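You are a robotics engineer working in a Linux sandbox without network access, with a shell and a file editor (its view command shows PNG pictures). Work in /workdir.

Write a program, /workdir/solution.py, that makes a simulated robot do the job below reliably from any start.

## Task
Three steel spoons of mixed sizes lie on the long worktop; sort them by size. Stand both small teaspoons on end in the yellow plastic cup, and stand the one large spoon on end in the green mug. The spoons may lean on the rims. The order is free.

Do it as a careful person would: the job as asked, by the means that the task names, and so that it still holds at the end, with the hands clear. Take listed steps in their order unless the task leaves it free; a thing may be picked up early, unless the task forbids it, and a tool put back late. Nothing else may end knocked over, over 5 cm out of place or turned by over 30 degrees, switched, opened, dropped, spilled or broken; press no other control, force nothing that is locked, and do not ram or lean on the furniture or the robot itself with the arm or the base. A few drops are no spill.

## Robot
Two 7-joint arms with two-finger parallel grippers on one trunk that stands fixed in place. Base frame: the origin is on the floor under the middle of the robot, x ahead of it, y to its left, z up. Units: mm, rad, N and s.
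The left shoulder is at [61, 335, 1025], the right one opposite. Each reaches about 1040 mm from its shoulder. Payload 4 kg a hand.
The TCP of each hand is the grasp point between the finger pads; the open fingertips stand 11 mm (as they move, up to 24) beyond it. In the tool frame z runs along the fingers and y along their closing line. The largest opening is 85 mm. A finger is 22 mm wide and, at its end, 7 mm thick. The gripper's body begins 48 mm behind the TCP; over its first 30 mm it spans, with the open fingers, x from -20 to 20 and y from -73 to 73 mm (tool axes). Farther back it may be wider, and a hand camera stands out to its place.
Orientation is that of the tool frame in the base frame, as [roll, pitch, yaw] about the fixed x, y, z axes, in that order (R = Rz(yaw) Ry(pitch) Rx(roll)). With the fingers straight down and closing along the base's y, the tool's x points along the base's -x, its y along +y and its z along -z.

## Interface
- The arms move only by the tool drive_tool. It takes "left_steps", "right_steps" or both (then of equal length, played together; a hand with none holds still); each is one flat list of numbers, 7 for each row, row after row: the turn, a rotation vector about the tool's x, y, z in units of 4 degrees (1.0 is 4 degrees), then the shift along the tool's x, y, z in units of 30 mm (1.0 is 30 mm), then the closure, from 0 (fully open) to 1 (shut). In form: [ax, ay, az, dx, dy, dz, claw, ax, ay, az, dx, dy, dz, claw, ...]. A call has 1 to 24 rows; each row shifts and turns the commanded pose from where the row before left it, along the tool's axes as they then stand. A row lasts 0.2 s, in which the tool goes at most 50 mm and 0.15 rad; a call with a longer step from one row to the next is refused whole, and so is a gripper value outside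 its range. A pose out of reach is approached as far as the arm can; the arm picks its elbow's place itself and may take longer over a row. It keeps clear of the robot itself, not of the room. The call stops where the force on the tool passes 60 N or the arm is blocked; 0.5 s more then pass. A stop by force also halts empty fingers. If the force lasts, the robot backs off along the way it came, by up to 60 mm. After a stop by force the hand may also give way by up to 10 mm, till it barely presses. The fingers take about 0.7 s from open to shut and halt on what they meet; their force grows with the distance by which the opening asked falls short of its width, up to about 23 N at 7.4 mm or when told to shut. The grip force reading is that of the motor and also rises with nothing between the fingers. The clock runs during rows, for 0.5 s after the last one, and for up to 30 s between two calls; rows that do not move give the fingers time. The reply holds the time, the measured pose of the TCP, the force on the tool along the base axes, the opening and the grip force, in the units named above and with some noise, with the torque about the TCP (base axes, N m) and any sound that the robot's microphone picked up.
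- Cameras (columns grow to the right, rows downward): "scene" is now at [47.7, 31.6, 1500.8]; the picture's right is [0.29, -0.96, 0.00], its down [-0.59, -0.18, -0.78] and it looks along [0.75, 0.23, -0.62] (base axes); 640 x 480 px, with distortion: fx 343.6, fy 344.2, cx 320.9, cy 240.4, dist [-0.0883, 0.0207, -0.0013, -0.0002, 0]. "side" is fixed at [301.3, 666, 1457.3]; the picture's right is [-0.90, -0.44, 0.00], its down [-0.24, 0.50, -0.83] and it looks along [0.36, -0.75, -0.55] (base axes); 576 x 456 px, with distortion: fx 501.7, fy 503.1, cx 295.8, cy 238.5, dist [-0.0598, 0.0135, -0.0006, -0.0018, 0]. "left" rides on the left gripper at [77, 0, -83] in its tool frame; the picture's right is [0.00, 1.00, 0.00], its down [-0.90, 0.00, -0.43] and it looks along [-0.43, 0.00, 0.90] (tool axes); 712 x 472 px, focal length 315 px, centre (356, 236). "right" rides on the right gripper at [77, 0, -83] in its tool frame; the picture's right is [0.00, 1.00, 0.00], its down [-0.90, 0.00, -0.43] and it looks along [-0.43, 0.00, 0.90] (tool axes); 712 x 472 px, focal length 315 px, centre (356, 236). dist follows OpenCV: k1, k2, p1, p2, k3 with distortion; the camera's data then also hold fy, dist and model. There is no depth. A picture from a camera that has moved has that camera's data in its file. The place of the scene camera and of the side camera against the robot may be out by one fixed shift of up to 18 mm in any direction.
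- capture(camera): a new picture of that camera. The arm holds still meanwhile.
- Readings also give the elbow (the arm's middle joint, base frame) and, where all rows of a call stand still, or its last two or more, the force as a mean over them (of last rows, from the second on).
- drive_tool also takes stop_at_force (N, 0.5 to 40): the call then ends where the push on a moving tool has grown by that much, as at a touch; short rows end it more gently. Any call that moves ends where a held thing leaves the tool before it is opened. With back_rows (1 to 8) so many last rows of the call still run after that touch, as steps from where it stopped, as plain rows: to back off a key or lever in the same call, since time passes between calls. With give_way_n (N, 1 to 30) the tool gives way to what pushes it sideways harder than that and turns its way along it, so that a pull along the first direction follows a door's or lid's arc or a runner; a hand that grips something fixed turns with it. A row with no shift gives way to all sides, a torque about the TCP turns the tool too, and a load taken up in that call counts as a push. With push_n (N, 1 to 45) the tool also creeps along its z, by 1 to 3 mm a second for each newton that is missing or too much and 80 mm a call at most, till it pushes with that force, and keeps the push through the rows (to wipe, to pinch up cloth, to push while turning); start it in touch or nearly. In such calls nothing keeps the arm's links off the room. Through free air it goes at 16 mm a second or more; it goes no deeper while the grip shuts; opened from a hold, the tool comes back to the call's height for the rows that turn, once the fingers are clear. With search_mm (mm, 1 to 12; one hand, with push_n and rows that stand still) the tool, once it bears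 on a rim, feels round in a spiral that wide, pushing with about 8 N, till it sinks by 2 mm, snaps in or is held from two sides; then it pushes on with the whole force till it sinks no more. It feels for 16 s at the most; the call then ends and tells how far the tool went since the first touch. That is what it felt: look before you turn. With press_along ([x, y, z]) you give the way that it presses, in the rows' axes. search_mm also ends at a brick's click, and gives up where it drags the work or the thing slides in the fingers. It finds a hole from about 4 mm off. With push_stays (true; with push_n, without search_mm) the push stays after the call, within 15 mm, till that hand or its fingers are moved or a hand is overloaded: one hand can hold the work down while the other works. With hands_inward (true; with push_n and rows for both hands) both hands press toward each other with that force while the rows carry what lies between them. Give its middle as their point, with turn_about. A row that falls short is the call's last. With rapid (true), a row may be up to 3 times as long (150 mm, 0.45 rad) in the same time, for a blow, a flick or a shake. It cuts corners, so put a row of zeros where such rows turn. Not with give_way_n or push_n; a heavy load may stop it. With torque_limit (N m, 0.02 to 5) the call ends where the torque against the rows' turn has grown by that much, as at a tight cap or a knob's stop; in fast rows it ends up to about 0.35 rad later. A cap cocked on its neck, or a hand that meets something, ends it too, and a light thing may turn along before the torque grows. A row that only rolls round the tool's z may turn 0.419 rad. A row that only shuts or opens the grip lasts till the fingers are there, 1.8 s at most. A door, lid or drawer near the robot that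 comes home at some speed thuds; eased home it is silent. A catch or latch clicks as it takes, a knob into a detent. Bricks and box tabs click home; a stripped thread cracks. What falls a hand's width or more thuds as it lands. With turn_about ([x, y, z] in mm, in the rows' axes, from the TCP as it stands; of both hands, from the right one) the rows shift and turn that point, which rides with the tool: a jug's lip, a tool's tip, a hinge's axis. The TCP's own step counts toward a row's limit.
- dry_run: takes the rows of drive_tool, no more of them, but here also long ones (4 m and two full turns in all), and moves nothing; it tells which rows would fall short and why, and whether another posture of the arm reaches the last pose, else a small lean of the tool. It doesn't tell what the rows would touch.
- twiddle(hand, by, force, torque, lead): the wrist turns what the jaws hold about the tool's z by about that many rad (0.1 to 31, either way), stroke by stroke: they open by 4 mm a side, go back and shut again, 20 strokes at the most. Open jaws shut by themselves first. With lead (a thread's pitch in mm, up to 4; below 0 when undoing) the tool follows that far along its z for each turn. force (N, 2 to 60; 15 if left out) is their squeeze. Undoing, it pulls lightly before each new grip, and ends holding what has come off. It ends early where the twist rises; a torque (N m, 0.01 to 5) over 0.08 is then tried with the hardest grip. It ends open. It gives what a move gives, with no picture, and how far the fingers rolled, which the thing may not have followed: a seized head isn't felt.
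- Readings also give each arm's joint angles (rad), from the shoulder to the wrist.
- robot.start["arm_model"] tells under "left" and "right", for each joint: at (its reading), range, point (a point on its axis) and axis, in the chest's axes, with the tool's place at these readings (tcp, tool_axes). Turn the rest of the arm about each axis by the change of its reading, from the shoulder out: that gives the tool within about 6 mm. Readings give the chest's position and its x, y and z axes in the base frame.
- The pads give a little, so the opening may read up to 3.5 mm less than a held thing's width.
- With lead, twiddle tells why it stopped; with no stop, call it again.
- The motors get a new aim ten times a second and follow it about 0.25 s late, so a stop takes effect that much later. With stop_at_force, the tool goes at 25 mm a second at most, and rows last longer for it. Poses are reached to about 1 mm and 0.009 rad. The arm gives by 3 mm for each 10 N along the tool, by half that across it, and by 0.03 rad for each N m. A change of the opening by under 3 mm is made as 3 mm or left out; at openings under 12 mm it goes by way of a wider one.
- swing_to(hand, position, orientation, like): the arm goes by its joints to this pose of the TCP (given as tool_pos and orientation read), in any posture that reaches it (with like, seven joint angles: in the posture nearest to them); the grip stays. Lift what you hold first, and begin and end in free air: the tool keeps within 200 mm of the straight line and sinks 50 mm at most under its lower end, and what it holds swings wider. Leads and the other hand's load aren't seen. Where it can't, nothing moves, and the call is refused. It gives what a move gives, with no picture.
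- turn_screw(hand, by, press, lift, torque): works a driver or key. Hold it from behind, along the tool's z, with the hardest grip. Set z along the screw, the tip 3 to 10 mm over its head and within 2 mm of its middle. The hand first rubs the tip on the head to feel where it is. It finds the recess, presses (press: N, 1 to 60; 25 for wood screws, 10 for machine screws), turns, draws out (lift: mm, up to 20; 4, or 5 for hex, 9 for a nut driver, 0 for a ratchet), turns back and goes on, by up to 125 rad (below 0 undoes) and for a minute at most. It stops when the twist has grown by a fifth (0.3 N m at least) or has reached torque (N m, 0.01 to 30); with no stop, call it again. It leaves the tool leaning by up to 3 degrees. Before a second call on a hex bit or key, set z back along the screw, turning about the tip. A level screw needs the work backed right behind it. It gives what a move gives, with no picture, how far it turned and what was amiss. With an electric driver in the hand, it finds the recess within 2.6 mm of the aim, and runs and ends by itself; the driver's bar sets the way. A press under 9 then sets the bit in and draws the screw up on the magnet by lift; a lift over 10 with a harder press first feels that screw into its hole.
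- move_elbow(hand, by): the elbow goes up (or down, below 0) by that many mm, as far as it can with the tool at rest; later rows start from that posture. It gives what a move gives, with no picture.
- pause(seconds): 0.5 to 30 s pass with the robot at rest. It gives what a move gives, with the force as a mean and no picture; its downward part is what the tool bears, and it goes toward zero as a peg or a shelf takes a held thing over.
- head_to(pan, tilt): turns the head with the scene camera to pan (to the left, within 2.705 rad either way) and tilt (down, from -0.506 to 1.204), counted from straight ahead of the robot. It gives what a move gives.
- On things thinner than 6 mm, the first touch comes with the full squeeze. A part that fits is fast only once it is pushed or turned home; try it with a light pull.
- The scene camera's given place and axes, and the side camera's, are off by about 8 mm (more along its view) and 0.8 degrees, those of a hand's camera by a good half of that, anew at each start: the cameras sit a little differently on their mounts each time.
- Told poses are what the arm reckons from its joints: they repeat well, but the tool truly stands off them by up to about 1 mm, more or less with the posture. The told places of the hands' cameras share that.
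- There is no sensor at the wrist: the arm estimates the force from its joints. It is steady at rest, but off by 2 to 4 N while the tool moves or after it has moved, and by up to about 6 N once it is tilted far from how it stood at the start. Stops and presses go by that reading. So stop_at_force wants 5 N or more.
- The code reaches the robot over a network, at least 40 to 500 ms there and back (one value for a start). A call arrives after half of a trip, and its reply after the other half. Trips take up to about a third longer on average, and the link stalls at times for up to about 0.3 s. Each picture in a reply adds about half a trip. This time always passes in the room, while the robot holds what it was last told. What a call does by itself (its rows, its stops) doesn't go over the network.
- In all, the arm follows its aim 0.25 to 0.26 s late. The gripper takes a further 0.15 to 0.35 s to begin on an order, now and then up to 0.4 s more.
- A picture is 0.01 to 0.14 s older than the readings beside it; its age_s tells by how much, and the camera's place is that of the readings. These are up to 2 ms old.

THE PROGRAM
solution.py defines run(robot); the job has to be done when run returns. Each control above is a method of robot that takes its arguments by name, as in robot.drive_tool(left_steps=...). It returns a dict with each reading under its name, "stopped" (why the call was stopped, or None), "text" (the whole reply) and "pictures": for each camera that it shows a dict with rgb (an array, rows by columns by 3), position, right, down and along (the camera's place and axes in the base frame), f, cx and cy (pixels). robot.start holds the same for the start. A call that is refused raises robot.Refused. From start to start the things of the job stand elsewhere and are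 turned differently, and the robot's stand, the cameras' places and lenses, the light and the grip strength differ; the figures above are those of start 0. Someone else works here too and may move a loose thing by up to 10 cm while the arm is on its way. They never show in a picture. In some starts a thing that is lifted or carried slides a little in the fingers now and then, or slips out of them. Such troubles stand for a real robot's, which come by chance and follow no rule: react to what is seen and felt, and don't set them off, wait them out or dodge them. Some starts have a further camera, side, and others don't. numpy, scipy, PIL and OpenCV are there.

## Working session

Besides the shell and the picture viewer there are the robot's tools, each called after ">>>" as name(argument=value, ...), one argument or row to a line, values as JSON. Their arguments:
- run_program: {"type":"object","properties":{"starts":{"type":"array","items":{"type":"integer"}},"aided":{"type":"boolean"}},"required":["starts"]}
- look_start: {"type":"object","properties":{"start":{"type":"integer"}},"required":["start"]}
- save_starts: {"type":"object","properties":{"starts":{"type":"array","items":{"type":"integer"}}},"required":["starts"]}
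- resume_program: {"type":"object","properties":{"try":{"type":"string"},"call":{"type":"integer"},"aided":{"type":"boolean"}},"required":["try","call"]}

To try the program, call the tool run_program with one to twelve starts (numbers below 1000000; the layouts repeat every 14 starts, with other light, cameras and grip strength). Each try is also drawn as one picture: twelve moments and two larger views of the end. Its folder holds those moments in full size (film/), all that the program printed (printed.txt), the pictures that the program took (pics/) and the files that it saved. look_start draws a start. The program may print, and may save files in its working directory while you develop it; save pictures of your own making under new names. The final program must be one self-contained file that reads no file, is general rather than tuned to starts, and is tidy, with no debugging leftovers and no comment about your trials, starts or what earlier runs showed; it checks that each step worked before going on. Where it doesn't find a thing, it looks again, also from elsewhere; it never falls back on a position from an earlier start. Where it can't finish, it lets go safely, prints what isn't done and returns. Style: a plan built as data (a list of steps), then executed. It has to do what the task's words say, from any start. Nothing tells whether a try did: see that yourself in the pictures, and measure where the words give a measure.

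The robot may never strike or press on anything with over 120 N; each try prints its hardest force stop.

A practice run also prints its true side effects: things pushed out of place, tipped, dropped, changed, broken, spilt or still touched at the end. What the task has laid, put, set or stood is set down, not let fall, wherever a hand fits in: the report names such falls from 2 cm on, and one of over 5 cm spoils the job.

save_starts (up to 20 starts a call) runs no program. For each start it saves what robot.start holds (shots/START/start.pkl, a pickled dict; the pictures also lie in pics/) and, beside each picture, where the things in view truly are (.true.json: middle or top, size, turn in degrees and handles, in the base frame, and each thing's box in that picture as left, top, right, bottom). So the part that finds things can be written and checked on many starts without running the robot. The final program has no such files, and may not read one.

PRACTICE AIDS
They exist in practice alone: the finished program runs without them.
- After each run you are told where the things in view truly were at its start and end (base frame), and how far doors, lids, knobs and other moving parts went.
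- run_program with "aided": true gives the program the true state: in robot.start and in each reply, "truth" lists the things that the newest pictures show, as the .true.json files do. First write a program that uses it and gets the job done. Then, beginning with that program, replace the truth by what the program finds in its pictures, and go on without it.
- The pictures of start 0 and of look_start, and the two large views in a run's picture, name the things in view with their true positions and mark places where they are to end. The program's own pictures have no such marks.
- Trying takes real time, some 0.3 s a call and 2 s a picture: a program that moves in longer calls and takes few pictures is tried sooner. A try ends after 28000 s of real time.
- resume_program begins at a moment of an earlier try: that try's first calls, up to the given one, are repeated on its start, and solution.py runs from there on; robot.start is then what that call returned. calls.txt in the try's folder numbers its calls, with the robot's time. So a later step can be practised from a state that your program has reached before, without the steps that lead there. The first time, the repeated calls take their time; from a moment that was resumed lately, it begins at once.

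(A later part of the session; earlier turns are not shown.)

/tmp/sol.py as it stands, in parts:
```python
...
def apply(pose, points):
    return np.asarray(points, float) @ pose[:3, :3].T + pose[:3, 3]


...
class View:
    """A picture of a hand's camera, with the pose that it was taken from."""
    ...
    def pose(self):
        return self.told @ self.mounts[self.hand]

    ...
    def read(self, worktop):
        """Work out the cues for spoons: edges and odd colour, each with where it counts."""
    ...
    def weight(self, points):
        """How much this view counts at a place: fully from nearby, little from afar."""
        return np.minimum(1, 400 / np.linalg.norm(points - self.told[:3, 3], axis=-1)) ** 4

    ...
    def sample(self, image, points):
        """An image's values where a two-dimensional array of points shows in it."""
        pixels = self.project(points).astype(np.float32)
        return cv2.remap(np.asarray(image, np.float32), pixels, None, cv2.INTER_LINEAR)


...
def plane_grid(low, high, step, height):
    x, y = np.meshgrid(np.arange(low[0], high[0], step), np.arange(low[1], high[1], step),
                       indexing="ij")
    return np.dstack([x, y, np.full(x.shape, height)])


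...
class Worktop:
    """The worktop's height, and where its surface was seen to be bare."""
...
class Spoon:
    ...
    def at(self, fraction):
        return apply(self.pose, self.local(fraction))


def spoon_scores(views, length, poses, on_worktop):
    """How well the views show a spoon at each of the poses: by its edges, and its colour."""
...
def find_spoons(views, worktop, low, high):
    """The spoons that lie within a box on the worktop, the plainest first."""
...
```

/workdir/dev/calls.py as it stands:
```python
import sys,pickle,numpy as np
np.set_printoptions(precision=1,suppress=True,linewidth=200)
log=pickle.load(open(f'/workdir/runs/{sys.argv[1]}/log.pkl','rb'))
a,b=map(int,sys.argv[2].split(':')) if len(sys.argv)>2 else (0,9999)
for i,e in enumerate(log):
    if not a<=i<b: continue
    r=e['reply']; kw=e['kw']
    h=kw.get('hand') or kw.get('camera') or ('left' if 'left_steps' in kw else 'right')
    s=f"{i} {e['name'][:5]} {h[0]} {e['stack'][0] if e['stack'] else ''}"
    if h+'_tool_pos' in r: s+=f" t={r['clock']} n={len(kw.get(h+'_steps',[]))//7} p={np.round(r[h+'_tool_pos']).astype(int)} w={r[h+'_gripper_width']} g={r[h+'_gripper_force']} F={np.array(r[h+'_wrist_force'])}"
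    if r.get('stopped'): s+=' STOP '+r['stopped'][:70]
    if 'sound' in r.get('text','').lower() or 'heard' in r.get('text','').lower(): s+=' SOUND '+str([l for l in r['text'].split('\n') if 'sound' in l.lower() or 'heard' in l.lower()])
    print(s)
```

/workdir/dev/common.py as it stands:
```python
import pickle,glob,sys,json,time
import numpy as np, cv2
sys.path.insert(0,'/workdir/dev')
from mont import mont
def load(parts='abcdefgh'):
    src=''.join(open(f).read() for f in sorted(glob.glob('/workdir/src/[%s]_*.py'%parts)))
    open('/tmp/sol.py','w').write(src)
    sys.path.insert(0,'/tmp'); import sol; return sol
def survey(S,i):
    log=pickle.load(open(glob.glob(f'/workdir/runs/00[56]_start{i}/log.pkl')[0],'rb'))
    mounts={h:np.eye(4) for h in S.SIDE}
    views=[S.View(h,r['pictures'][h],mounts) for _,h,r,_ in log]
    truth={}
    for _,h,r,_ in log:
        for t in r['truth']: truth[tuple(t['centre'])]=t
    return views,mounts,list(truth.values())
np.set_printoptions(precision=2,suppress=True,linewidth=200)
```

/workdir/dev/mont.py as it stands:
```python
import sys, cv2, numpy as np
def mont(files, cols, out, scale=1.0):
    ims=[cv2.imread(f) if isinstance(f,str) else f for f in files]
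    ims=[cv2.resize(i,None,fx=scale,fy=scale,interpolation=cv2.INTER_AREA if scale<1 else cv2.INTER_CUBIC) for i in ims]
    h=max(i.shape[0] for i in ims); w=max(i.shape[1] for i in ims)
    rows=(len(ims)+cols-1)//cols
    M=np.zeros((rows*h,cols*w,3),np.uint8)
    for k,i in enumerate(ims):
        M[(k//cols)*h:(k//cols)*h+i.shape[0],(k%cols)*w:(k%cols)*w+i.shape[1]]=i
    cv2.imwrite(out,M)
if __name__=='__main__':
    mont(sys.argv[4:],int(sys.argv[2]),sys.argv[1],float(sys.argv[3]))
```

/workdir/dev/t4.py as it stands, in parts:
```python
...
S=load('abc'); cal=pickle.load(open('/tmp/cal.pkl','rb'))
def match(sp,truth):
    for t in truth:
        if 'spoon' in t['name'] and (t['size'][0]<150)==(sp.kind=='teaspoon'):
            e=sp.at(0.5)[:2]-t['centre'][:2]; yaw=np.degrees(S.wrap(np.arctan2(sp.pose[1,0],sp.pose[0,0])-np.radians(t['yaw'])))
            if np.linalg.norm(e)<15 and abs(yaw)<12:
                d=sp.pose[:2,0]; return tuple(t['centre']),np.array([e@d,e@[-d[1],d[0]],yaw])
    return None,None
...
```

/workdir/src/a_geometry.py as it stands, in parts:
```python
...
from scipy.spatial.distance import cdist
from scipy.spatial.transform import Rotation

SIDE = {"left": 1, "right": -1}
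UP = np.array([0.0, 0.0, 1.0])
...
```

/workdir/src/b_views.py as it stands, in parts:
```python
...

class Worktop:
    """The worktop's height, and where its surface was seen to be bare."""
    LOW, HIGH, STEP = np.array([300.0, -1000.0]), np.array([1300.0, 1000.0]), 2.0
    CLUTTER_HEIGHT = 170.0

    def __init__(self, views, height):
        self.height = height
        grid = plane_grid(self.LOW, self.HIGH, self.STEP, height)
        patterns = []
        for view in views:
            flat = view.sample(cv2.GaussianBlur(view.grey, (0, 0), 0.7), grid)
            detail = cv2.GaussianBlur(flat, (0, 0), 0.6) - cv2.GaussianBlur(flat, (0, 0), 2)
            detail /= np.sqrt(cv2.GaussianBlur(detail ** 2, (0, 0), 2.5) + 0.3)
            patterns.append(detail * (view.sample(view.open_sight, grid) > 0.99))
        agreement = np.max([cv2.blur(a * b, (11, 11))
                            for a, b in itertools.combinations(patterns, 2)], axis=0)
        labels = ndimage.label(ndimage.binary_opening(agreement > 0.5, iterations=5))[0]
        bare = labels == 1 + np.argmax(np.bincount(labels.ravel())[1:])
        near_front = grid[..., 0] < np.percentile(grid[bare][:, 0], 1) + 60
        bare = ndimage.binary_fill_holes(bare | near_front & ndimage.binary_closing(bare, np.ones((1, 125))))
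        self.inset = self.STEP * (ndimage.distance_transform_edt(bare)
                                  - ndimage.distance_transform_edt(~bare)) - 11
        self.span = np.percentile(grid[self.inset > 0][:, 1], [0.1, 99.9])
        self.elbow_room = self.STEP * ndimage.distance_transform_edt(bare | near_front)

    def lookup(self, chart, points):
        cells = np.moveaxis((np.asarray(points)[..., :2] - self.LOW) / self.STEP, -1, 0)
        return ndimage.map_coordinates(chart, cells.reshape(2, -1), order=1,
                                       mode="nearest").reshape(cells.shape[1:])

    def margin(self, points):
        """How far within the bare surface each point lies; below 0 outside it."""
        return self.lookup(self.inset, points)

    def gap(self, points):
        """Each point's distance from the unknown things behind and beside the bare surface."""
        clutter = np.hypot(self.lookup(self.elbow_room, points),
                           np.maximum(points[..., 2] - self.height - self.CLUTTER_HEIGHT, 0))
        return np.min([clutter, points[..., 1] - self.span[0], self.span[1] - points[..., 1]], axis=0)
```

View /workdir/v/a.png

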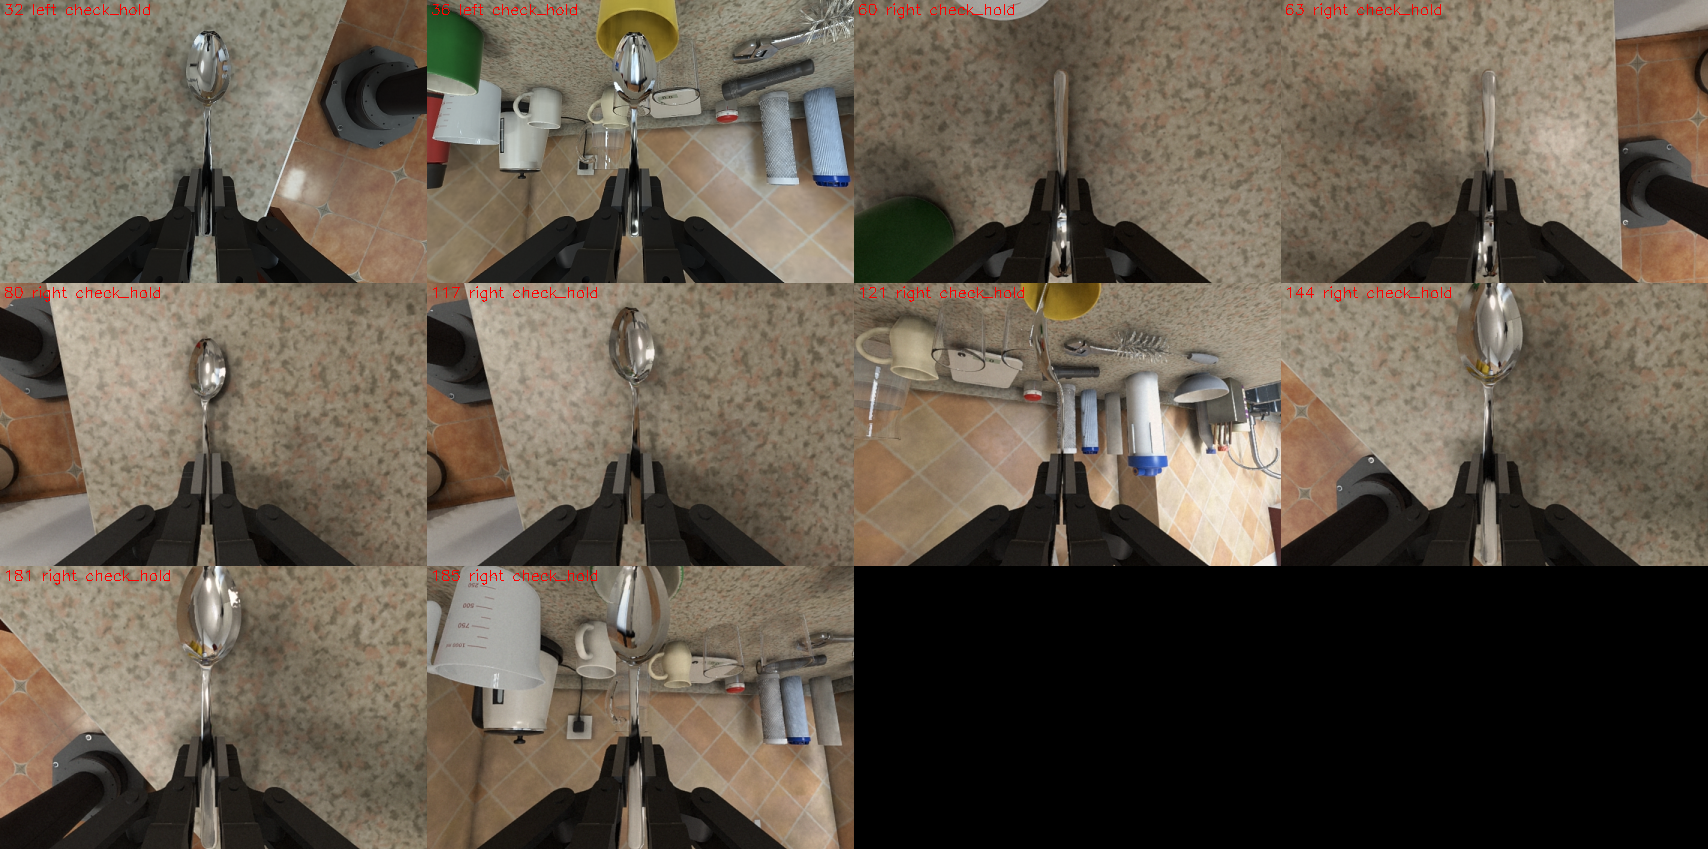

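```bash
cd /workdir; python3 - <<'E'
import pickle,numpy as np,cv2,sys
sys.path.insert(0,'dev'); from mont import mont
ims=[]
for run,idx in (('008_start6',[111,114,168,171]),('008_start2',[60,63,75,77]),('008_start7',[80,83,144,147])):
    log=pickle.load(open(f'runs/{run}/log.pkl','rb'))
    for i in idx:
        while log[i]['name']!='capture': i+=1
        e=log[i]; im=np.asarray(e['reply']['pictures'][e['kw']['camera']]['rgb'],np.uint8)[...,::-1].copy()
        cv2.putText(im,f'{run} {i}',(3,20),0,0.7,(0,0,255),2); ims.append(im)
        print(run,i,[(t['name'],t['centre'],t['yaw'],t['size']) for t in e['reply']['truth'] if 'spoon' in t['name']])
mont(ims,4,'v/a.png',0.6)
log=pickle.load(open(f'runs/008_start6/log.pkl','rb'))
print(log[170]['reply']['text']); print(log[172]['reply']['text'][:300])
E
```

```text
008_start6 111 [('teaspoon', [832.0, 337.0, 825.0], -163.0, [140.0, 29.0, 14.0]), ('spoon', [733.0, 8.0, 799.0], 65.0, [189.0, 39.0, 18.0]), ('teaspoon', [873.0, 26.0, 860.0], -165.0, [140.0, 29.0, 14.0])]
008_start6 114 [('teaspoon', [770.0, 343.0, 797.0], -109.0, [140.0, 29.0, 14.0]), ('spoon', [733.0, 8.0, 799.0], 65.0, [189.0, 39.0, 18.0]), ('teaspoon', [873.0, 26.0, 860.0], -165.0, [140.0, 29.0, 14.0])]
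008_start6 168 [('teaspoon', [742.0, 342.0, 824.0], -78.0, [140.0, 29.0, 14.0]), ('spoon', [733.0, 8.0, 799.0], 65.0, [189.0, 39.0, 18.0]), ('teaspoon', [873.0, 26.0, 860.0], -165.0, [140.0, 29.0, 14.0])]
008_start6 171 [('teaspoon', [459.0, 271.0, 37.0], 18.0, [140.0, 29.0, 14.0]), ('spoon', [733.0, 8.0, 799.0], 65.0, [189.0, 39.0, 18.0]), ('teaspoon', [873.0, 26.0, 860.0], -165.0, [140.0, 29.0, 14.0])]
008_start2 60 [('teaspoon', [961.0, 8.0, 859.0], 161.0, [140.0, 29.0, 14.0]), ('spoon', [770.0, 20.0, 799.0], -90.0, [189.0, 39.0, 18.0]), ('teaspoon', [689.0, -75.0, 823.0], 93.0, [140.0, 29.0, 14.0])]
008_start2 63 [('teaspoon', [961.0, 8.0, 859.0], 161.0, [140.0, 29.0, 14.0]), ('spoon', [770.0, 20.0, 799.0], -90.0, [189.0, 39.0, 18.0]), ('teaspoon', [689.0, -86.0, 797.0], 94.0, [140.0, 29.0, 14.0])]
008_start2 76 [('teaspoon', [961.0, 8.0, 859.0], 161.0, [140.0, 29.0, 14.0]), ('spoon', [770.0, 20.0, 799.0], -90.0, [189.0, 39.0, 18.0]), ('teaspoon', [689.0, -86.0, 797.0], 94.0, [140.0, 29.0, 14.0])]
008_start2 78 [('teaspoon', [961.0, 8.0, 859.0], 161.0, [140.0, 29.0, 14.0]), ('spoon', [770.0, 20.0, 799.0], -90.0, [189.0, 39.0, 18.0]), ('teaspoon', [689.0, -86.0, 797.0], 94.0, [140.0, 29.0, 14.0])]
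008_start7 80 [('teaspoon', [859.0, 53.0, 860.0], 163.0, [140.0, 29.0, 14.0]), ('spoon', [708.0, -37.0, 799.0], 48.0, [189.0, 39.0, 18.0]), ('teaspoon', [729.0, -390.0, 798.0], 82.0, [140.0, 29.0, 14.0])]
008_start7 83 [('teaspoon', [859.0, 53.0, 860.0], 163.0, [140.0, 29.0, 14.0]), ('spoon', [708.0, -37.0, 799.0], 48.0, [189.0, 39.0, 18.0]), ('teaspoon', [733.0, -391.0, 797.0], 82.0, [140.0, 29.0, 14.0])]
008_start7 144 [('teaspoon', [853.0, 60.0, 856.0], 147.0, [140.0, 29.0, 14.0]), ('spoon', [708.0, -38.0, 826.0], 48.0, [189.0, 39.0, 18.0]), ('teaspoon', [848.0, 61.0, 860.0], -123.0, [140.0, 29.0, 14.0])]
008_start7 147 [('teaspoon', [853.0, 60.0, 856.0], 147.0, [140.0, 29.0, 14.0]), ('spoon', [699.0, -41.0, 799.0], 50.0, [189.0, 39.0, 18.0]), ('teaspoon', [848.0, 61.0, 860.0], -123.0, [140.0, 29.0, 14.0])]
clock: 464.8
left_tool_pos: [757.9, 274.7, 929.9]
left_orientation: [-2.686, -0.18, -2.039]
left_wrist_force: [0.8, -1.3, 0.1]
left_wrist_torque: [0.22, 0.06, -0.29]
left_gripper_width: 0.0
left_gripper_force: 32.9
left_joint angles: [-0.244, 0.846, -0.349, 1.101, -0.136, 0.904, 2.115]
left_elbow: [363.0, 412.1, 1305.0]
right_tool_pos: [560.2, -369.8, 1079.6]
right_orientation: [-3.138, -0.956, 0.351]
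right_wrist_force: [-0.6, 1.5, 1.1]
right_wrist_torque: [0.18, -0.02, -0.17]
right_gripper_width: 19.6
right_gripper_force: 0.2
right_joint angles: [-1.054, 0.136, -0.661, 2.094, -1.288, 0.559, 1.801]
right_elbow: [80.1, -379.0, 1442.1]
left joints allow a turn about the tool's z of: [1.396, -5.585]
chest position: [0.0, 0.1, 1024.7]
chest axes: [[1.0, 0.0, 0.0], [0.0, 1.0, 0.0], [0.0, 0.0, 1.0]]
head pan, tilt: [-0.035, 0.56]
stopped in row 10 (left hand): the held thing left the tool; the commanded pose is now the measured one
clock: 467.1
left_tool_pos: [757.9, 274.7, 929.9]
left_orientation: [-2.686, -0.183, -2.038]
left_wrist_force: [0.6, -1.5, -0.8]
left_mean force: [0.59, -1.51, -0.74]
left_wrist_torque: [0.21, 0.0, -0.29]
left_gripper_width: 24.1
left_gripper_force: 0.2
left_joint angles: [-0.246, 0.848, -0.349, 1.1
```

View /workdir/v/a.png

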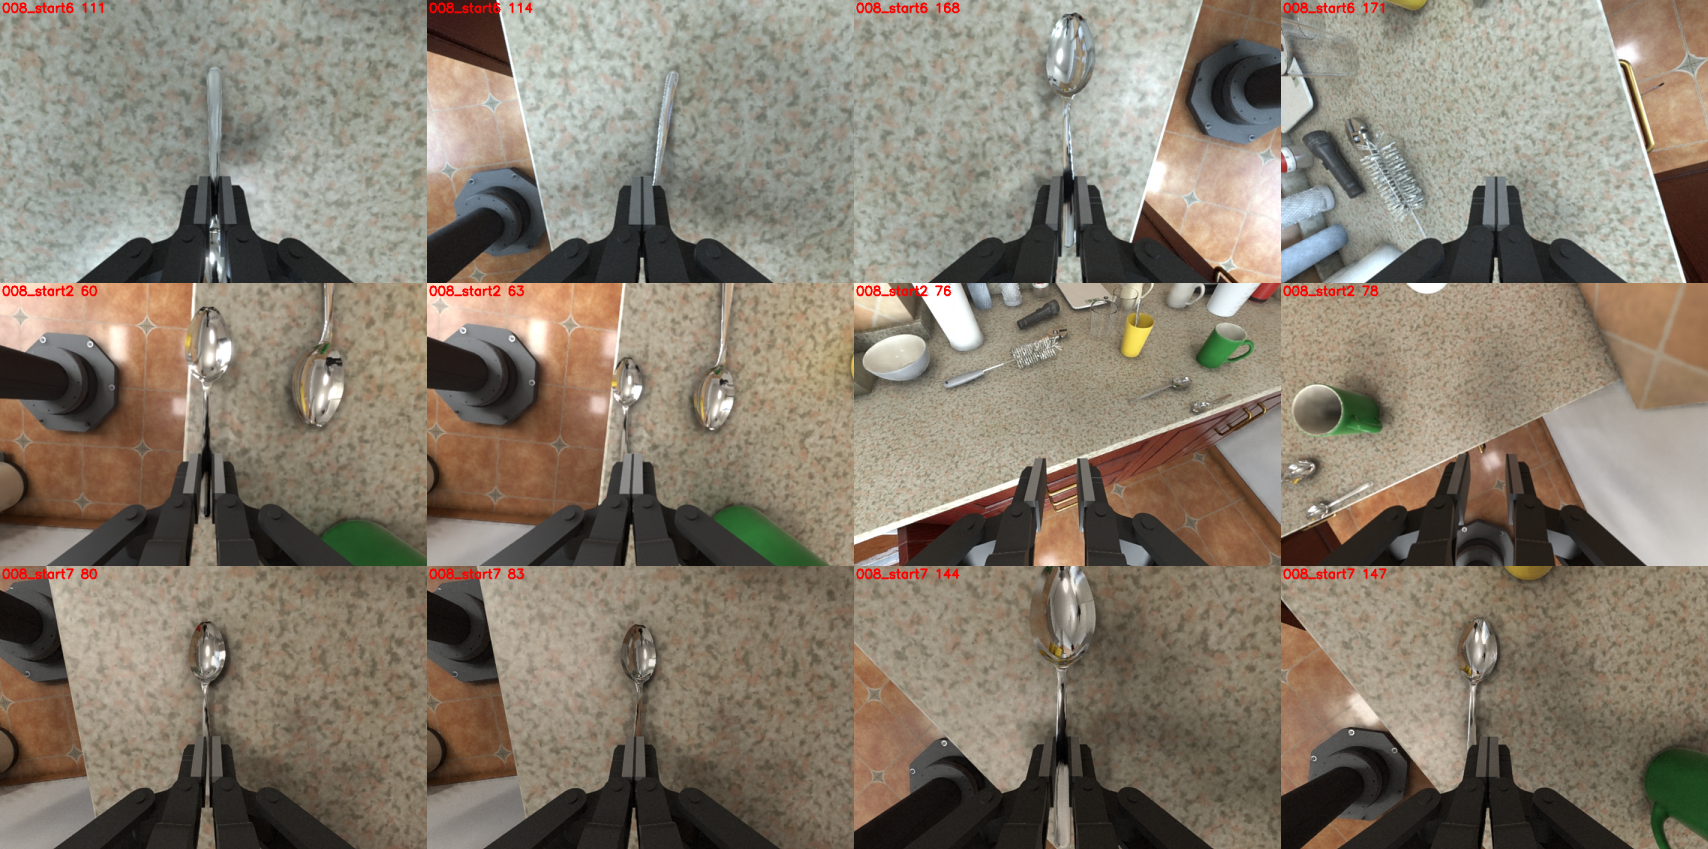

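```bash
cd /workdir; python3 - <<'E'
import pickle,numpy as np,glob
for f in sorted(glob.glob('runs/00[78]_*/log.pkl')):
    log=pickle.load(open(f,'rb'))
    for i,e in enumerate(log):
        if e['name']=='dry_run' and 'fall short' in e['reply']['text']: print(f,i,e['reply']['text'][:400])
log=pickle.load(open('runs/008_start3/log.pkl','rb'))
print([ (i,e['name']) for i,e in enumerate(log) if 'carry' in e['stack']])
print(log[-1]['reply'].keys())
print(pickle.load(open('shots/3/start.pkl','rb'))['arm_model']['left']['range'])
E
python3 dev/calls.py 008_start3 | grep -E 'carry|lower' | grep drive
```

```text
[(33, 'dry_run'), (34, 'drive_tool'), (35, 'drive_tool'), (36, 'capture'), (61, 'dry_run'), (62, 'drive_tool'), (63, 'drive_tool'), (64, 'capture'), (123, 'dry_run'), (124, 'drive_tool'), (125, 'drive_tool'), (126, 'capture')]
dict_keys(['stopped', 'text', 'clock', 'left_tool_pos', 'left_orientation', 'left_wrist_force', 'left_wrist_torque', 'left_gripper_width', 'left_gripper_force', 'left_joint angles', 'left_elbow', 'right_tool_pos', 'right_orientation', 'right_wrist_force', 'right_wrist_torque', 'right_gripper_width', 'right_gripper_force', 'right_joint angles', 'right_elbow', 'chest position', 'chest axes', 'head pan, tilt', 'truth', 'pictures'])
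[[-3.05433, 3.05433], [-2.19911, 2.19911], [-3.05433, 3.05433], [0.03491, 2.53073], [-3.05433, 3.05433], [-2.04204, 2.04204], [-3.05433, 3.05433]]
34 drive l carry t=111.2 n=24 p=[800  78 976] w=8.0 g=38.3 F=[ 0.5 -0.5 -1.6]
35 drive l carry t=113.8 n=10 p=[ 845   28 1023] w=8.0 g=38.9 F=[ 2.5 -1.2 -0.2]
38 drive l lower t=116.1 n=4 p=[ 888   13 1014] w=8.0 g=38.2 F=[ 1.9 -0.2 -1.4]
40 drive l lower t=118.4 n=6 p=[883  14 946] w=8.0 g=38.4 F=[ 1.5 -1.5 -0.3]
41 drive l lower t=121.2 n=11 p=[884  14 906] w=8.0 g=38.8 F=[ 1.7 -0.1 -2.3]
43 drive l lower t=123.0 n=2 p=[884  14 906] w=20.0 g=0.0 F=[ 1.7  0.4 -2. ]
44 drive l lower t=124.9 n=6 p=[830  35 946] w=20.0 g=0.1 F=[ 3.7 -2.1 -0.4]
45 drive l lower t=126.8 n=6 p=[ 811   42 1059] w=20.0 g=0.0 F=[ 2.8 -1.5 -0.8]
62 drive r carry t=169.0 n=24 p=[ 837  -16 1049] w=8.0 g=38.5 F=[-1.9  1.7 -0.8]
63 drive r carry t=170.0 n=1 p=[ 844   -4 1058] w=8.0 g=39.0 F=[-3.4  0.5 -0.1]
66 drive r lower t=172.7 n=6 p=[ 884   14 1018] w=8.0 g=38.7 F=[-1.7  1.  -0.8]
68 drive r lower t=174.9 n=6 p=[881  12 950] w=8.0 g=39.0 F=[-0.4  0.2 -0.5]
69 drive r lower t=177.7 n=10 p=[880  12 910] w=8.0 g=38.7 F=[-0.6  1.4  0. ]
71 drive r lower t=179.4 n=2 p=[881  12 910] w=20.0 g=0.1 F=[-0.7  1.4  0.3]
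72 drive r lower t=181.3 n=6 p=[827 -10 950] w=20.0 g=0.0 F=[-1.7  1.4 -1. ]
73 drive r lower t=183.2 n=6 p=[ 809  -18 1061] w=20.0 g=0.1 F=[-1.2  1.1 -1.2]
124 drive r carry t=303.6 n=24 p=[ 919 -158 1006] w=9.2 g=38.7 F=[-1.4  0.3 -0.7]
125 drive r carry t=305.2 n=5 p=[ 960 -158 1037] w=9.2 g=39.1 F=[-2.7  1.9 -0.4]
128 drive r lower t=307.5 n=4 p=[1003 -149 1026] w=9.2 g=39.4 F=[-2.2  1.1 -1.4]
130 drive r lower t=309.7 n=6 p=[1000 -152  963] w=9.2 g=38.5 F=[-0.7  1.8 -1.6]
131 drive r lower t=312.3 n=10 p=[1000 -150  923] w=9.2 g=38.9 F=[-1.6  1.2  0.3]
133 drive r lower t=314.0 n=2 p=[1000 -150  923] w=19.6 g=0.1 F=[-1.6  1.1  0.7]
134 drive r lower t=315.9 n=6 p=[ 943 -162  962] w=19.6 g=0.1 F=[-2.5  2.4  0.3]
135 drive r lower t=317.7 n=5 p=[ 923 -165 1060] w=19.6 g=0.2 F=[-1.2  2.1 -1.1]
```

```bash
cd /workdir; cat dev/t4.py | head -30; cat >> dev/common.py <<'E'
def surveys(S,run):
    """every survey in a run: views, mounts, height, truth"""
    log=pickle.load(open(f'/workdir/runs/{run}/log.pkl','rb'))
    last=[e for e in log if e['name']=='capture'][-1]; mounts=last['mounts']; out=[]; cur=[]
    for e in log+[dict(name='capture',stack=[])]:
        if e['name']!='capture': continue
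        if 'survey' in e['stack'] : cur.append(e)
        elif cur:
            truth={}
            for c in cur:
                for t in c['reply'].get('truth',[]): truth[tuple(t['centre'])]=t
            out.append(([S.View(c['kw']['camera'],c['reply']['pictures'][c['kw']['camera']],mounts) for c in cur],mounts,last['height'],list(truth.values()))); cur=[]
    return out
E
cat > dev/t10.py <<'E'
from t4 import *
def patch(views,w,c):
    g=S.plane_grid((c[0]-110,c[1]-110),(c[0]+110,c[1]+110),1.0,w.height+8)
    vs=sorted(views,key=lambda v:-v.weight(np.array([*c,w.height]))*(v.sample(v.open_sight,g).mean()))[:3]
    out=[]
    for v in vs:
        rgb=v.sample(v.rgb,g)[...,::-1]; cu=v.sample(v.cues,g)
        out+= [rgb, np.dstack([cu[...,4]*90,cu[...,3]*255,np.hypot(cu[...,0],cu[...,1])*200])]
    return [np.uint8(np.clip(o,0,255))[::-1,::-1] for o in out]
ims=[]
sv=surveys(S,'008_start2'); w=S.Worktop(sv[0][0],sv[0][2]); views=[v.read(w) for v in sv[1][0]]; ims+=patch(views,w,(689,-86))
for i,c in ((9,None),(11,(695,146)),(6,(801,-486))):
    views,mounts,truth=survey(S,i); z,m=cal[i]; mounts.update(m); w=S.Worktop(views,z); [v.read(w) for v in views]
    if c is None: c=min([t['centre'][:2] for t in truth if 'spoon' in t['name']]); print(truth)
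    ims+=patch(views,w,c)
mont(ims,6,'v/a.png',1.3)
E
python3 dev/t10.py | cut -c1-900
```

```text
from common import *
S=load('abc'); cal=pickle.load(open('/tmp/cal.pkl','rb'))
def match(sp,truth):
    for t in truth:
        if 'spoon' in t['name'] and (t['size'][0]<150)==(sp.kind=='teaspoon'):
            e=sp.at(0.5)[:2]-t['centre'][:2]; yaw=np.degrees(S.wrap(np.arctan2(sp.pose[1,0],sp.pose[0,0])-np.radians(t['yaw'])))
            if np.linalg.norm(e)<15 and abs(yaw)<12:
                d=sp.pose[:2,0]; return tuple(t['centre']),np.array([e@d,e@[-d[1],d[0]],yaw])
    return None,None
if __name__=='__main__':
  for i in range(int(sys.argv[1]),int(sys.argv[2])):
    views,mounts,truth=survey(S,i); z,m=cal[i]; mounts.update(m); t0=time.time()
    out={}; fp=[]
    for k,v in enumerate(views):
        if k%5==4: continue
        c=v.pose[:2,3]
        for g in S.spoon_guesses(v,z):
            f=S.fit_spoon([v],g,(5,4,0,0,0,0.06))
            key,e=match(f,truth)
            if key: out.setdefault(key,[]).append((k,g.score,f.score,f))
            else: fp.append((f.score,g.score,k,f))
    print('start',i,round(time.time()-t0,1))
    for key,l in out.items():
        best=max(l,key=lambda a:a[2])[3]; j=S.fit_spoon(views,best,(4,3,0,0,0,0.04))
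        print('  ',key[:2],best.kind[:3],' '.join(f'{k}:{a:.2f}/{b:.2f}' for k,a,b,_ in l),'joint %.2f'%j.score,match(j,truth)[1])
    fp.sort(key=lambda a:-a[0])
    print('   fp',' | '.join(f'{f.kind[:3]} {f.at(0.5)[:2].round()} {b:.2f}/{a:.2f}/{S.fit_spoon(views,f,(4,3,0,0,0,0.04)).score:.2f}' for a,b,k,f in fp[:4]))
[{'name': 'teaspoon', 'centre': [750.0, 378.0, 797.0], 'size': [140.0, 29.0, 14.0], 'yaw': -119.0, 'tilt': 0, 'foot_top_z': [790.0, 804.0], 'handles': [[759.0, 395.0, 797.0]]}, {'name': 'plastic cup', 'centre': [824.0, 83.0, 840.0], 'size': [74.0, 72.0, 100.0], 'yaw': -61.0, 'tilt': 0, 'foot_top_z': [790.0, 890.0]}, {'name': 'spoon', 'centre': [692.0, 108.0, 799.0], 'size': [189.0, 39.0, 18.0], 'yaw': -69.0, 'tilt': 0, 'foot_top_z': [790.0, 808.0], 'handles': [[683.0, 133.0, 798.0]]}, {'name': 'mug', 'centre': [862.0, -115.0, 837.0], 'size': [116.0, 78.0, 95.0], 'yaw': 16.0, 'tilt': 0, 'foot_top_z': [790.0, 885.0], 'handles': [[914.0, -100.0, 845.0]]}, {'name': 'teaspoon', 'centre': [684.0, -226.0, 797.0], 'size': [140.0, 29.0, 14.0], 'yaw': -41.0, 'tilt': 0, 'foot_top_z': [790.0, 804.0], 'handles': [[669.0, -213.0, 797.0]]}, {'name': 'flask cup', 'centre': [1000.0, -570.0, 1022.0], 'siz
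```

View /workdir/v/a.png

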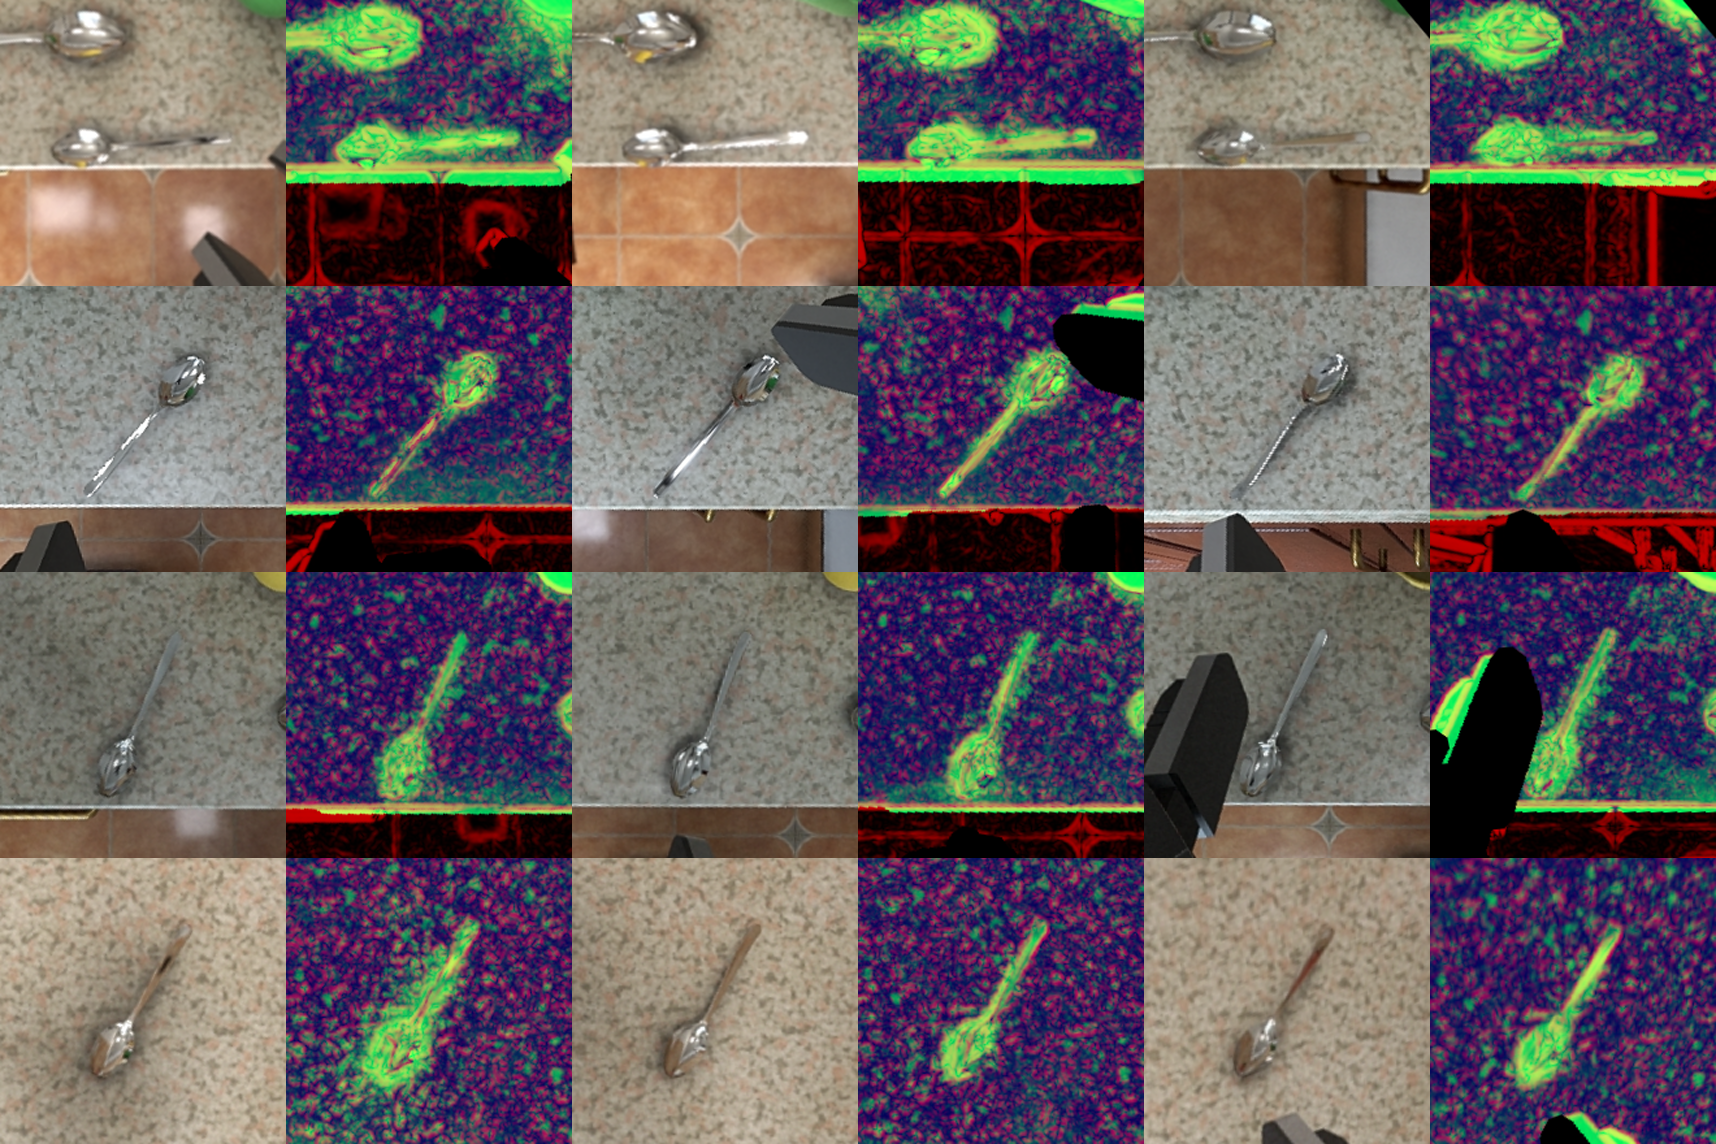

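```bash
cd /workdir; python3 - <<'E'
p='src/b_views.py'; s=open(p).read()
old=s[s.index("class Worktop:"):]
new='''class Worktop:
    """The worktop's height, its front edge, and where its surface was seen to be bare."""
    LOW, HIGH, STEP = np.array([300.0, -1000.0]), np.array([1300.0, 1000.0]), 2.0
    CLUTTER_HEIGHT = 170.0

    def __init__(self, views, height):
        self.height = height
        grid = plane_grid(self.LOW, self.HIGH, self.STEP, height)
        bare = self.textured(views, grid)
        self.span = np.percentile(grid[bare][:, 1], [0.1, 99.9]) + [10, -10]
        self.edge = self.front_edge(views, grid, bare)
        front = (self.depth(grid) < 60) & (self.span[0] < grid[..., 1]) & (grid[..., 1] < self.span[1])
        self.room = self.STEP * ndimage.distance_transform_edt(ndimage.binary_fill_holes(bare | front))

    @staticmethod
    def textured(views, grid):
        """The largest patch of the grid whose pattern looks the same from two places."""
        patterns = []
        for view in views:
            flat = view.sample(cv2.GaussianBlur(view.grey, (0, 0), 0.7), grid)
            detail = cv2.GaussianBlur(flat, (0, 0), 0.6) - cv2.GaussianBlur(flat, (0, 0), 2)
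            detail /= np.sqrt(cv2.GaussianBlur(detail ** 2, (0, 0), 2.5) + 0.3)
            patterns.append(detail * (view.sample(view.open_sight, grid) > 0.99))
        agreement = np.max([cv2.blur(a * b, (11, 11))
                            for a, b in itertools.combinations(patterns, 2)], axis=0)
        labels = ndimage.label(ndimage.binary_opening(agreement > 0.5, iterations=5))[0]
        return labels == 1 + np.argmax(np.bincount(labels.ravel())[1:])

    @staticmethod
    def front_edge(views, grid, bare):
        """Slope and offset of the line x(y) with the sharpest step near the bare patch's front."""
        steps = sum(np.abs(np.gradient(view.sample(view.grey, grid), axis=0))
                    * (view.sample(view.open_sight, grid) > 0.99) for view in views)
        near = np.abs(np.arange(len(bare))[:, None] - bare.argmax(axis=0)) < 15
        columns = np.flatnonzero(bare.any(axis=0))
        x, y, _ = grid[(steps * near).argmax(axis=0)[columns], columns].T
        return tuple(siegelslopes(x, y))

    def depth(self, points):
        """How far behind the front edge each point lies."""
        return points[..., 0] - np.polyval(self.edge, points[..., 1])

    def clearing(self, points):
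        """How far each point lies from the unknown things behind and beside the bare surface."""
        cells = np.moveaxis((points[..., :2] - self.LOW) / self.STEP, -1, 0).reshape(2, -1)
        return ndimage.map_coordinates(self.room, cells, order=1, mode="nearest").reshape(points.shape[:-1])

    def margin(self, points):
        """How far within the bare surface each point lies; below 0 outside it."""
        return np.minimum(self.depth(points) - 5, self.clearing(points) - 11)

    def gap(self, points):
        """Each point's distance from those unknown things, and from walls at either end."""
        over = np.maximum(points[..., 2] - self.height - self.CLUTTER_HEIGHT, 0)
        return np.min([np.hypot(self.clearing(points), over),
                       points[..., 1] - self.span[0], self.span[1] - points[..., 1]], axis=0)
'''
open(p,'w').write(s.replace(old,new))
p='src/a_geometry.py'; s=open(p).read()
s=s.replace("from scipy.spatial.transform import Rotation\n","from scipy.spatial.transform import Rotation\nfrom scipy.stats import siegelslopes\n")
open(p,'w').write(s)
E
cat > dev/t6.py <<'E'
from t4 import *
import os
exec(os.environ.get('X',''))
def scenes():
    for i in range(14):
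        views,mounts,truth=survey(S,i); z,m=cal[i]; mounts.update(m); yield str(i),views,S.Worktop(views,z),truth
    for run in ('008_start2','008_start6','008_start7'):
        sv=surveys(S,run); w=S.Worktop(sv[0][0],sv[0][2])
        for k,s in enumerate(sv[:3]): yield run[-1]+'.'+str(k),s[0],w,s[3]
S.PLAIN_SPOON=0.45
T=[];F=[]
for name,views,w,truth in scenes():
    [v.read(w) for v in views]; f=S.find_spoons(views,w,(500,-750),(1100,750))
    n=sum('spoon' in t['name'] and t['centre'][2]<810 and t['centre'][2]>700 for t in truth); m=[match(s,truth)[0] is not None for s in f]
    T+=[s.score for s,k in zip(f,m) if k]; F+=[s.score for s,k in zip(f,m) if not k]
    if len(sys.argv)>1 or sum(m)<n: print(name,np.array(w.edge)*[1000,1],w.span.round(),'MISSED' if sum(m)<n else '',' | '.join(f'{s.kind[:3]} {s.score:.2f} '+('' if k else 'FP'+str(s.at(.5)[:2].round())) for s,k in zip(f[:6],m)))
print('true',np.sort(T)[:8],np.median(T),'false',np.sort(F)[::-1][:8])
E
python3 dev/t6.py v
```

```text
0 [ -0. 620.] [-690.  736.]  lar 1.04  | tea 1.01  | tea 0.92  | lar 0.59 FP[1038.  263.] | tea 0.54 FP[1023.  245.] | lar 0.49 FP[947. 454.]
1 [  0. 620.] [-690.  720.]  lar 0.92  | tea 0.91  | tea 0.79  | tea 0.54 FP[1024.  246.]
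2 [  0. 668.] [-684.  690.]  lar 0.87  | tea 0.85  | tea 0.82  | tea 0.52 FP[1070.  248.]
3 [ -0. 670.] [-688.  728.]  lar 0.91  | tea 0.80  | tea 0.80 
4 [  0. 620.] [-640.  738.]  tea 0.86  | tea 0.85  | lar 0.85  | tea 0.51 FP[1023.  297.]
5 [  0. 670.] [-738.  748.]  lar 0.92  | tea 0.85  | tea 0.85  | tea 0.52 FP[996. 450.] | tea 0.50 FP[1081.  251.]
6 [ -0. 670.] [-736.  726.]  lar 0.92  | tea 0.85  | tea 0.71 
7 [ -0. 620.] [-688.  730.]  lar 0.94  | tea 0.93  | tea 0.84  | lar 0.57 FP[951. 467.] | tea 0.53 FP[1015.  296.] | lar 0.50 FP[951. 418.]
8 [  0. 620.] [-688.  742.]  lar 0.89  | tea 0.83  | tea 0.83  | lar 0.53 FP[951. 472.] | tea 0.51 FP[1029.  302.] | tea 0.48 FP[1020.  260.]
9 [  0. 620.] [-640.  744.]  lar 0.84  | tea 0.76  | tea 0.73  | tea 0.45 FP[1018.  347.]
10 [  0. 620.] [-640.  730.]  lar 0.90  | tea 0.82  | tea 0.82  | tea 0.52 FP[1017.  347.] | lar 0.45 FP[ 713. -624.]
11 [  0. 620.] [-732.  720.]  lar 0.94  | tea 0.83  | tea 0.69  | tea 0.61 FP[1018.  248.] | lar 0.52 FP[952. 423.] | lar 0.48 FP[953. 374.]
12 [  0. 622.] [-642.  734.]  tea 0.92  | tea 0.91  | lar 0.88  | tea 0.52 FP[1022.  323.]
13 [  0. 620.] [-690.  742.]  tea 0.94  | lar 0.92  | tea 0.84  | lar 0.55 FP[949. 470.] | lar 0.53 FP[952. 416.] | tea 0.49 FP[1028.  301.]
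2.0 [  0. 668.] [-688.  678.]  lar 0.86  | tea 0.83  | tea 0.81 
2.1 [  0. 668.] [-688.  678.]  tea 0.82  | lar 0.81  | lar 0.50 FP[1070.  258.]
6.0 [  0. 670.] [-738.  724.]  lar 0.90  | tea 0.86  | tea 0.72  | tea 0.46 FP[1072.  187.]
6.1 [  0. 670.] [-738.  724.]  lar 0.91  | tea 0.75  | tea 0.69 
6.2 [  0. 670.] [-738.  724.]  lar 0.90  | tea 0.79  | tea 0.45 FP[1080.  254.]
7.0 [ -0. 620.] [-688.  734.]  tea 0.95  | lar 0.94  | tea 0.82  | lar 0.56 FP[951. 466.] | tea 0.55 FP[1014.  300.]
7.1 [ -0. 620.] [-688.  734.]  lar 0.91  | tea 0.84  | lar 0.57 FP[951. 466.] | tea 0.54 FP[1014.  301.] | lar 0.47 FP[1020.  252.]
7.2 [ -0. 620.] [-688.  734.]  lar 0.87  | lar 0.56 FP[951. 467.] | tea 0.55 FP[1016.  296.] | lar 0.45 FP[1020.  253.]
true [0.69 0.69 0.71 0.72 0.73 0.75 0.76 0.79] 0.853754847397864 false [0.61 0.59 0.57 0.57 0.56 0.56 0.55 0.55]
```

```bash
cd /workdir; cat > dev/t11.py <<'E'
from t4 import *
def scenes():
    for i in range(14):
        views,mounts,truth=survey(S,i); z,m=cal[i]; mounts.update(m); yield str(i),views,S.Worktop(views,z),truth
S.PLAIN_SPOON=0.42
rows=[]
for name,views,w,truth in scenes():
    [v.read(w) for v in views]; f=S.find_spoons(views,w,(500,-750),(1100,750))
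    for s in f:
        N=np.cross(S.UP,S.ALONG_OUTLINE); feats=[]
        def mean(pts,ch):
            P=S.apply(s.pose,pts)[None]; a=b=0
            for v in views:
                c=v.sample(v.cues,P)[0]; wt=v.weight(s.at(.5)); a=a+wt*c[:,3]; b=b+wt*c[:,4]
            return [a[p].sum()/(b[p].sum()+1e-6) for p in (~S.IN_BOWL,S.IN_BOWL)]
        feats+=mean(s.length*S.INSIDE,3)
        for d in (6,12,20): feats+=mean(s.length*S.OUTLINE-N*d,3)
        e=S.spoon_scores(views,s.length,s.pose[None],False)[0]
        rows.append([match(s,truth)[0] is not None,s.score,e,*feats,w.margin(s.at(np.linspace(0,1,9))).min()])
rows=np.array(rows); np.save('/tmp/rows.npy',rows)
T=rows[rows[:,0]==1];F=rows[rows[:,0]==0]
print('score edge inH inB 6H 6B 12H 12B 20H 20B margin')
print(T[np.argsort(T[:,1])][:8,1:]);print(np.median(T,0)[1:]);print(F[np.argsort(-F[:,1])][:12,1:])
E
python3 dev/t11.py
```

```text
score edge inH inB 6H 6B 12H 12B 20H 20B margin
[[ 0.69  0.4   0.67  0.69  0.36  0.46  0.22  0.26  0.16  0.2   6.02]
 [ 0.71  0.44  0.66  0.74  0.35  0.52  0.24  0.29  0.19  0.22 65.64]
 [ 0.73  0.43  0.54  0.69  0.24  0.41  0.18  0.18  0.16  0.14 91.39]
 [ 0.76  0.41  0.6   0.73  0.34  0.38  0.22  0.2   0.19  0.16  7.22]
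 [ 0.79  0.46  0.64  0.73  0.33  0.39  0.21  0.25  0.16  0.2  17.17]
 [ 0.8   0.45  0.74  0.78  0.45  0.43  0.27  0.22  0.2   0.17 -5.3 ]
 [ 0.8   0.45  0.74  0.79  0.36  0.46  0.25  0.24  0.25  0.21 -8.86]
 [ 0.82  0.46  0.6   0.75  0.3   0.37  0.18  0.2   0.15  0.17 34.67]]
[ 0.85  0.5   0.66  0.77  0.34  0.43  0.22  0.24  0.18  0.18 42.1 ]
[[ 0.61  0.31  0.66  0.67  0.5   0.3   0.38  0.26  0.33  0.24 94.51]
 [ 0.59  0.25  0.76  0.82  0.58  0.49  0.45  0.42  0.37  0.39  6.75]
 [ 0.57  0.3   0.55  0.86  0.39  0.51  0.33  0.38  0.34  0.32 52.03]
 [ 0.55  0.28  0.53  0.85  0.4   0.4   0.36  0.34  0.34  0.25 41.78]
 [ 0.54  0.26  0.79  0.8   0.65  0.46  0.51  0.39  0.44  0.33 -0.21]
 [ 0.54  0.32  0.75  0.63  0.66  0.38  0.51  0.26  0.44  0.15 -4.51]
 [ 0.53  0.25  0.73  0.72  0.61  0.36  0.48  0.3   0.4   0.32 81.77]
 [ 0.53  0.31  0.48  0.8   0.39  0.43  0.32  0.35  0.33  0.25 48.15]
 [ 0.53  0.15  0.51  0.83  0.35  0.46  0.32  0.34  0.3   0.28 65.17]
 [ 0.52  0.27  0.72  0.88  0.58  0.54  0.56  0.41  0.45  0.34 44.11]
 [ 0.52  0.28  0.76  0.7   0.64  0.44  0.52  0.38  0.42  0.32 76.22]
 [ 0.52  0.34  0.72  0.55  0.58  0.37  0.49  0.28  0.38  0.27 96.85]]
```

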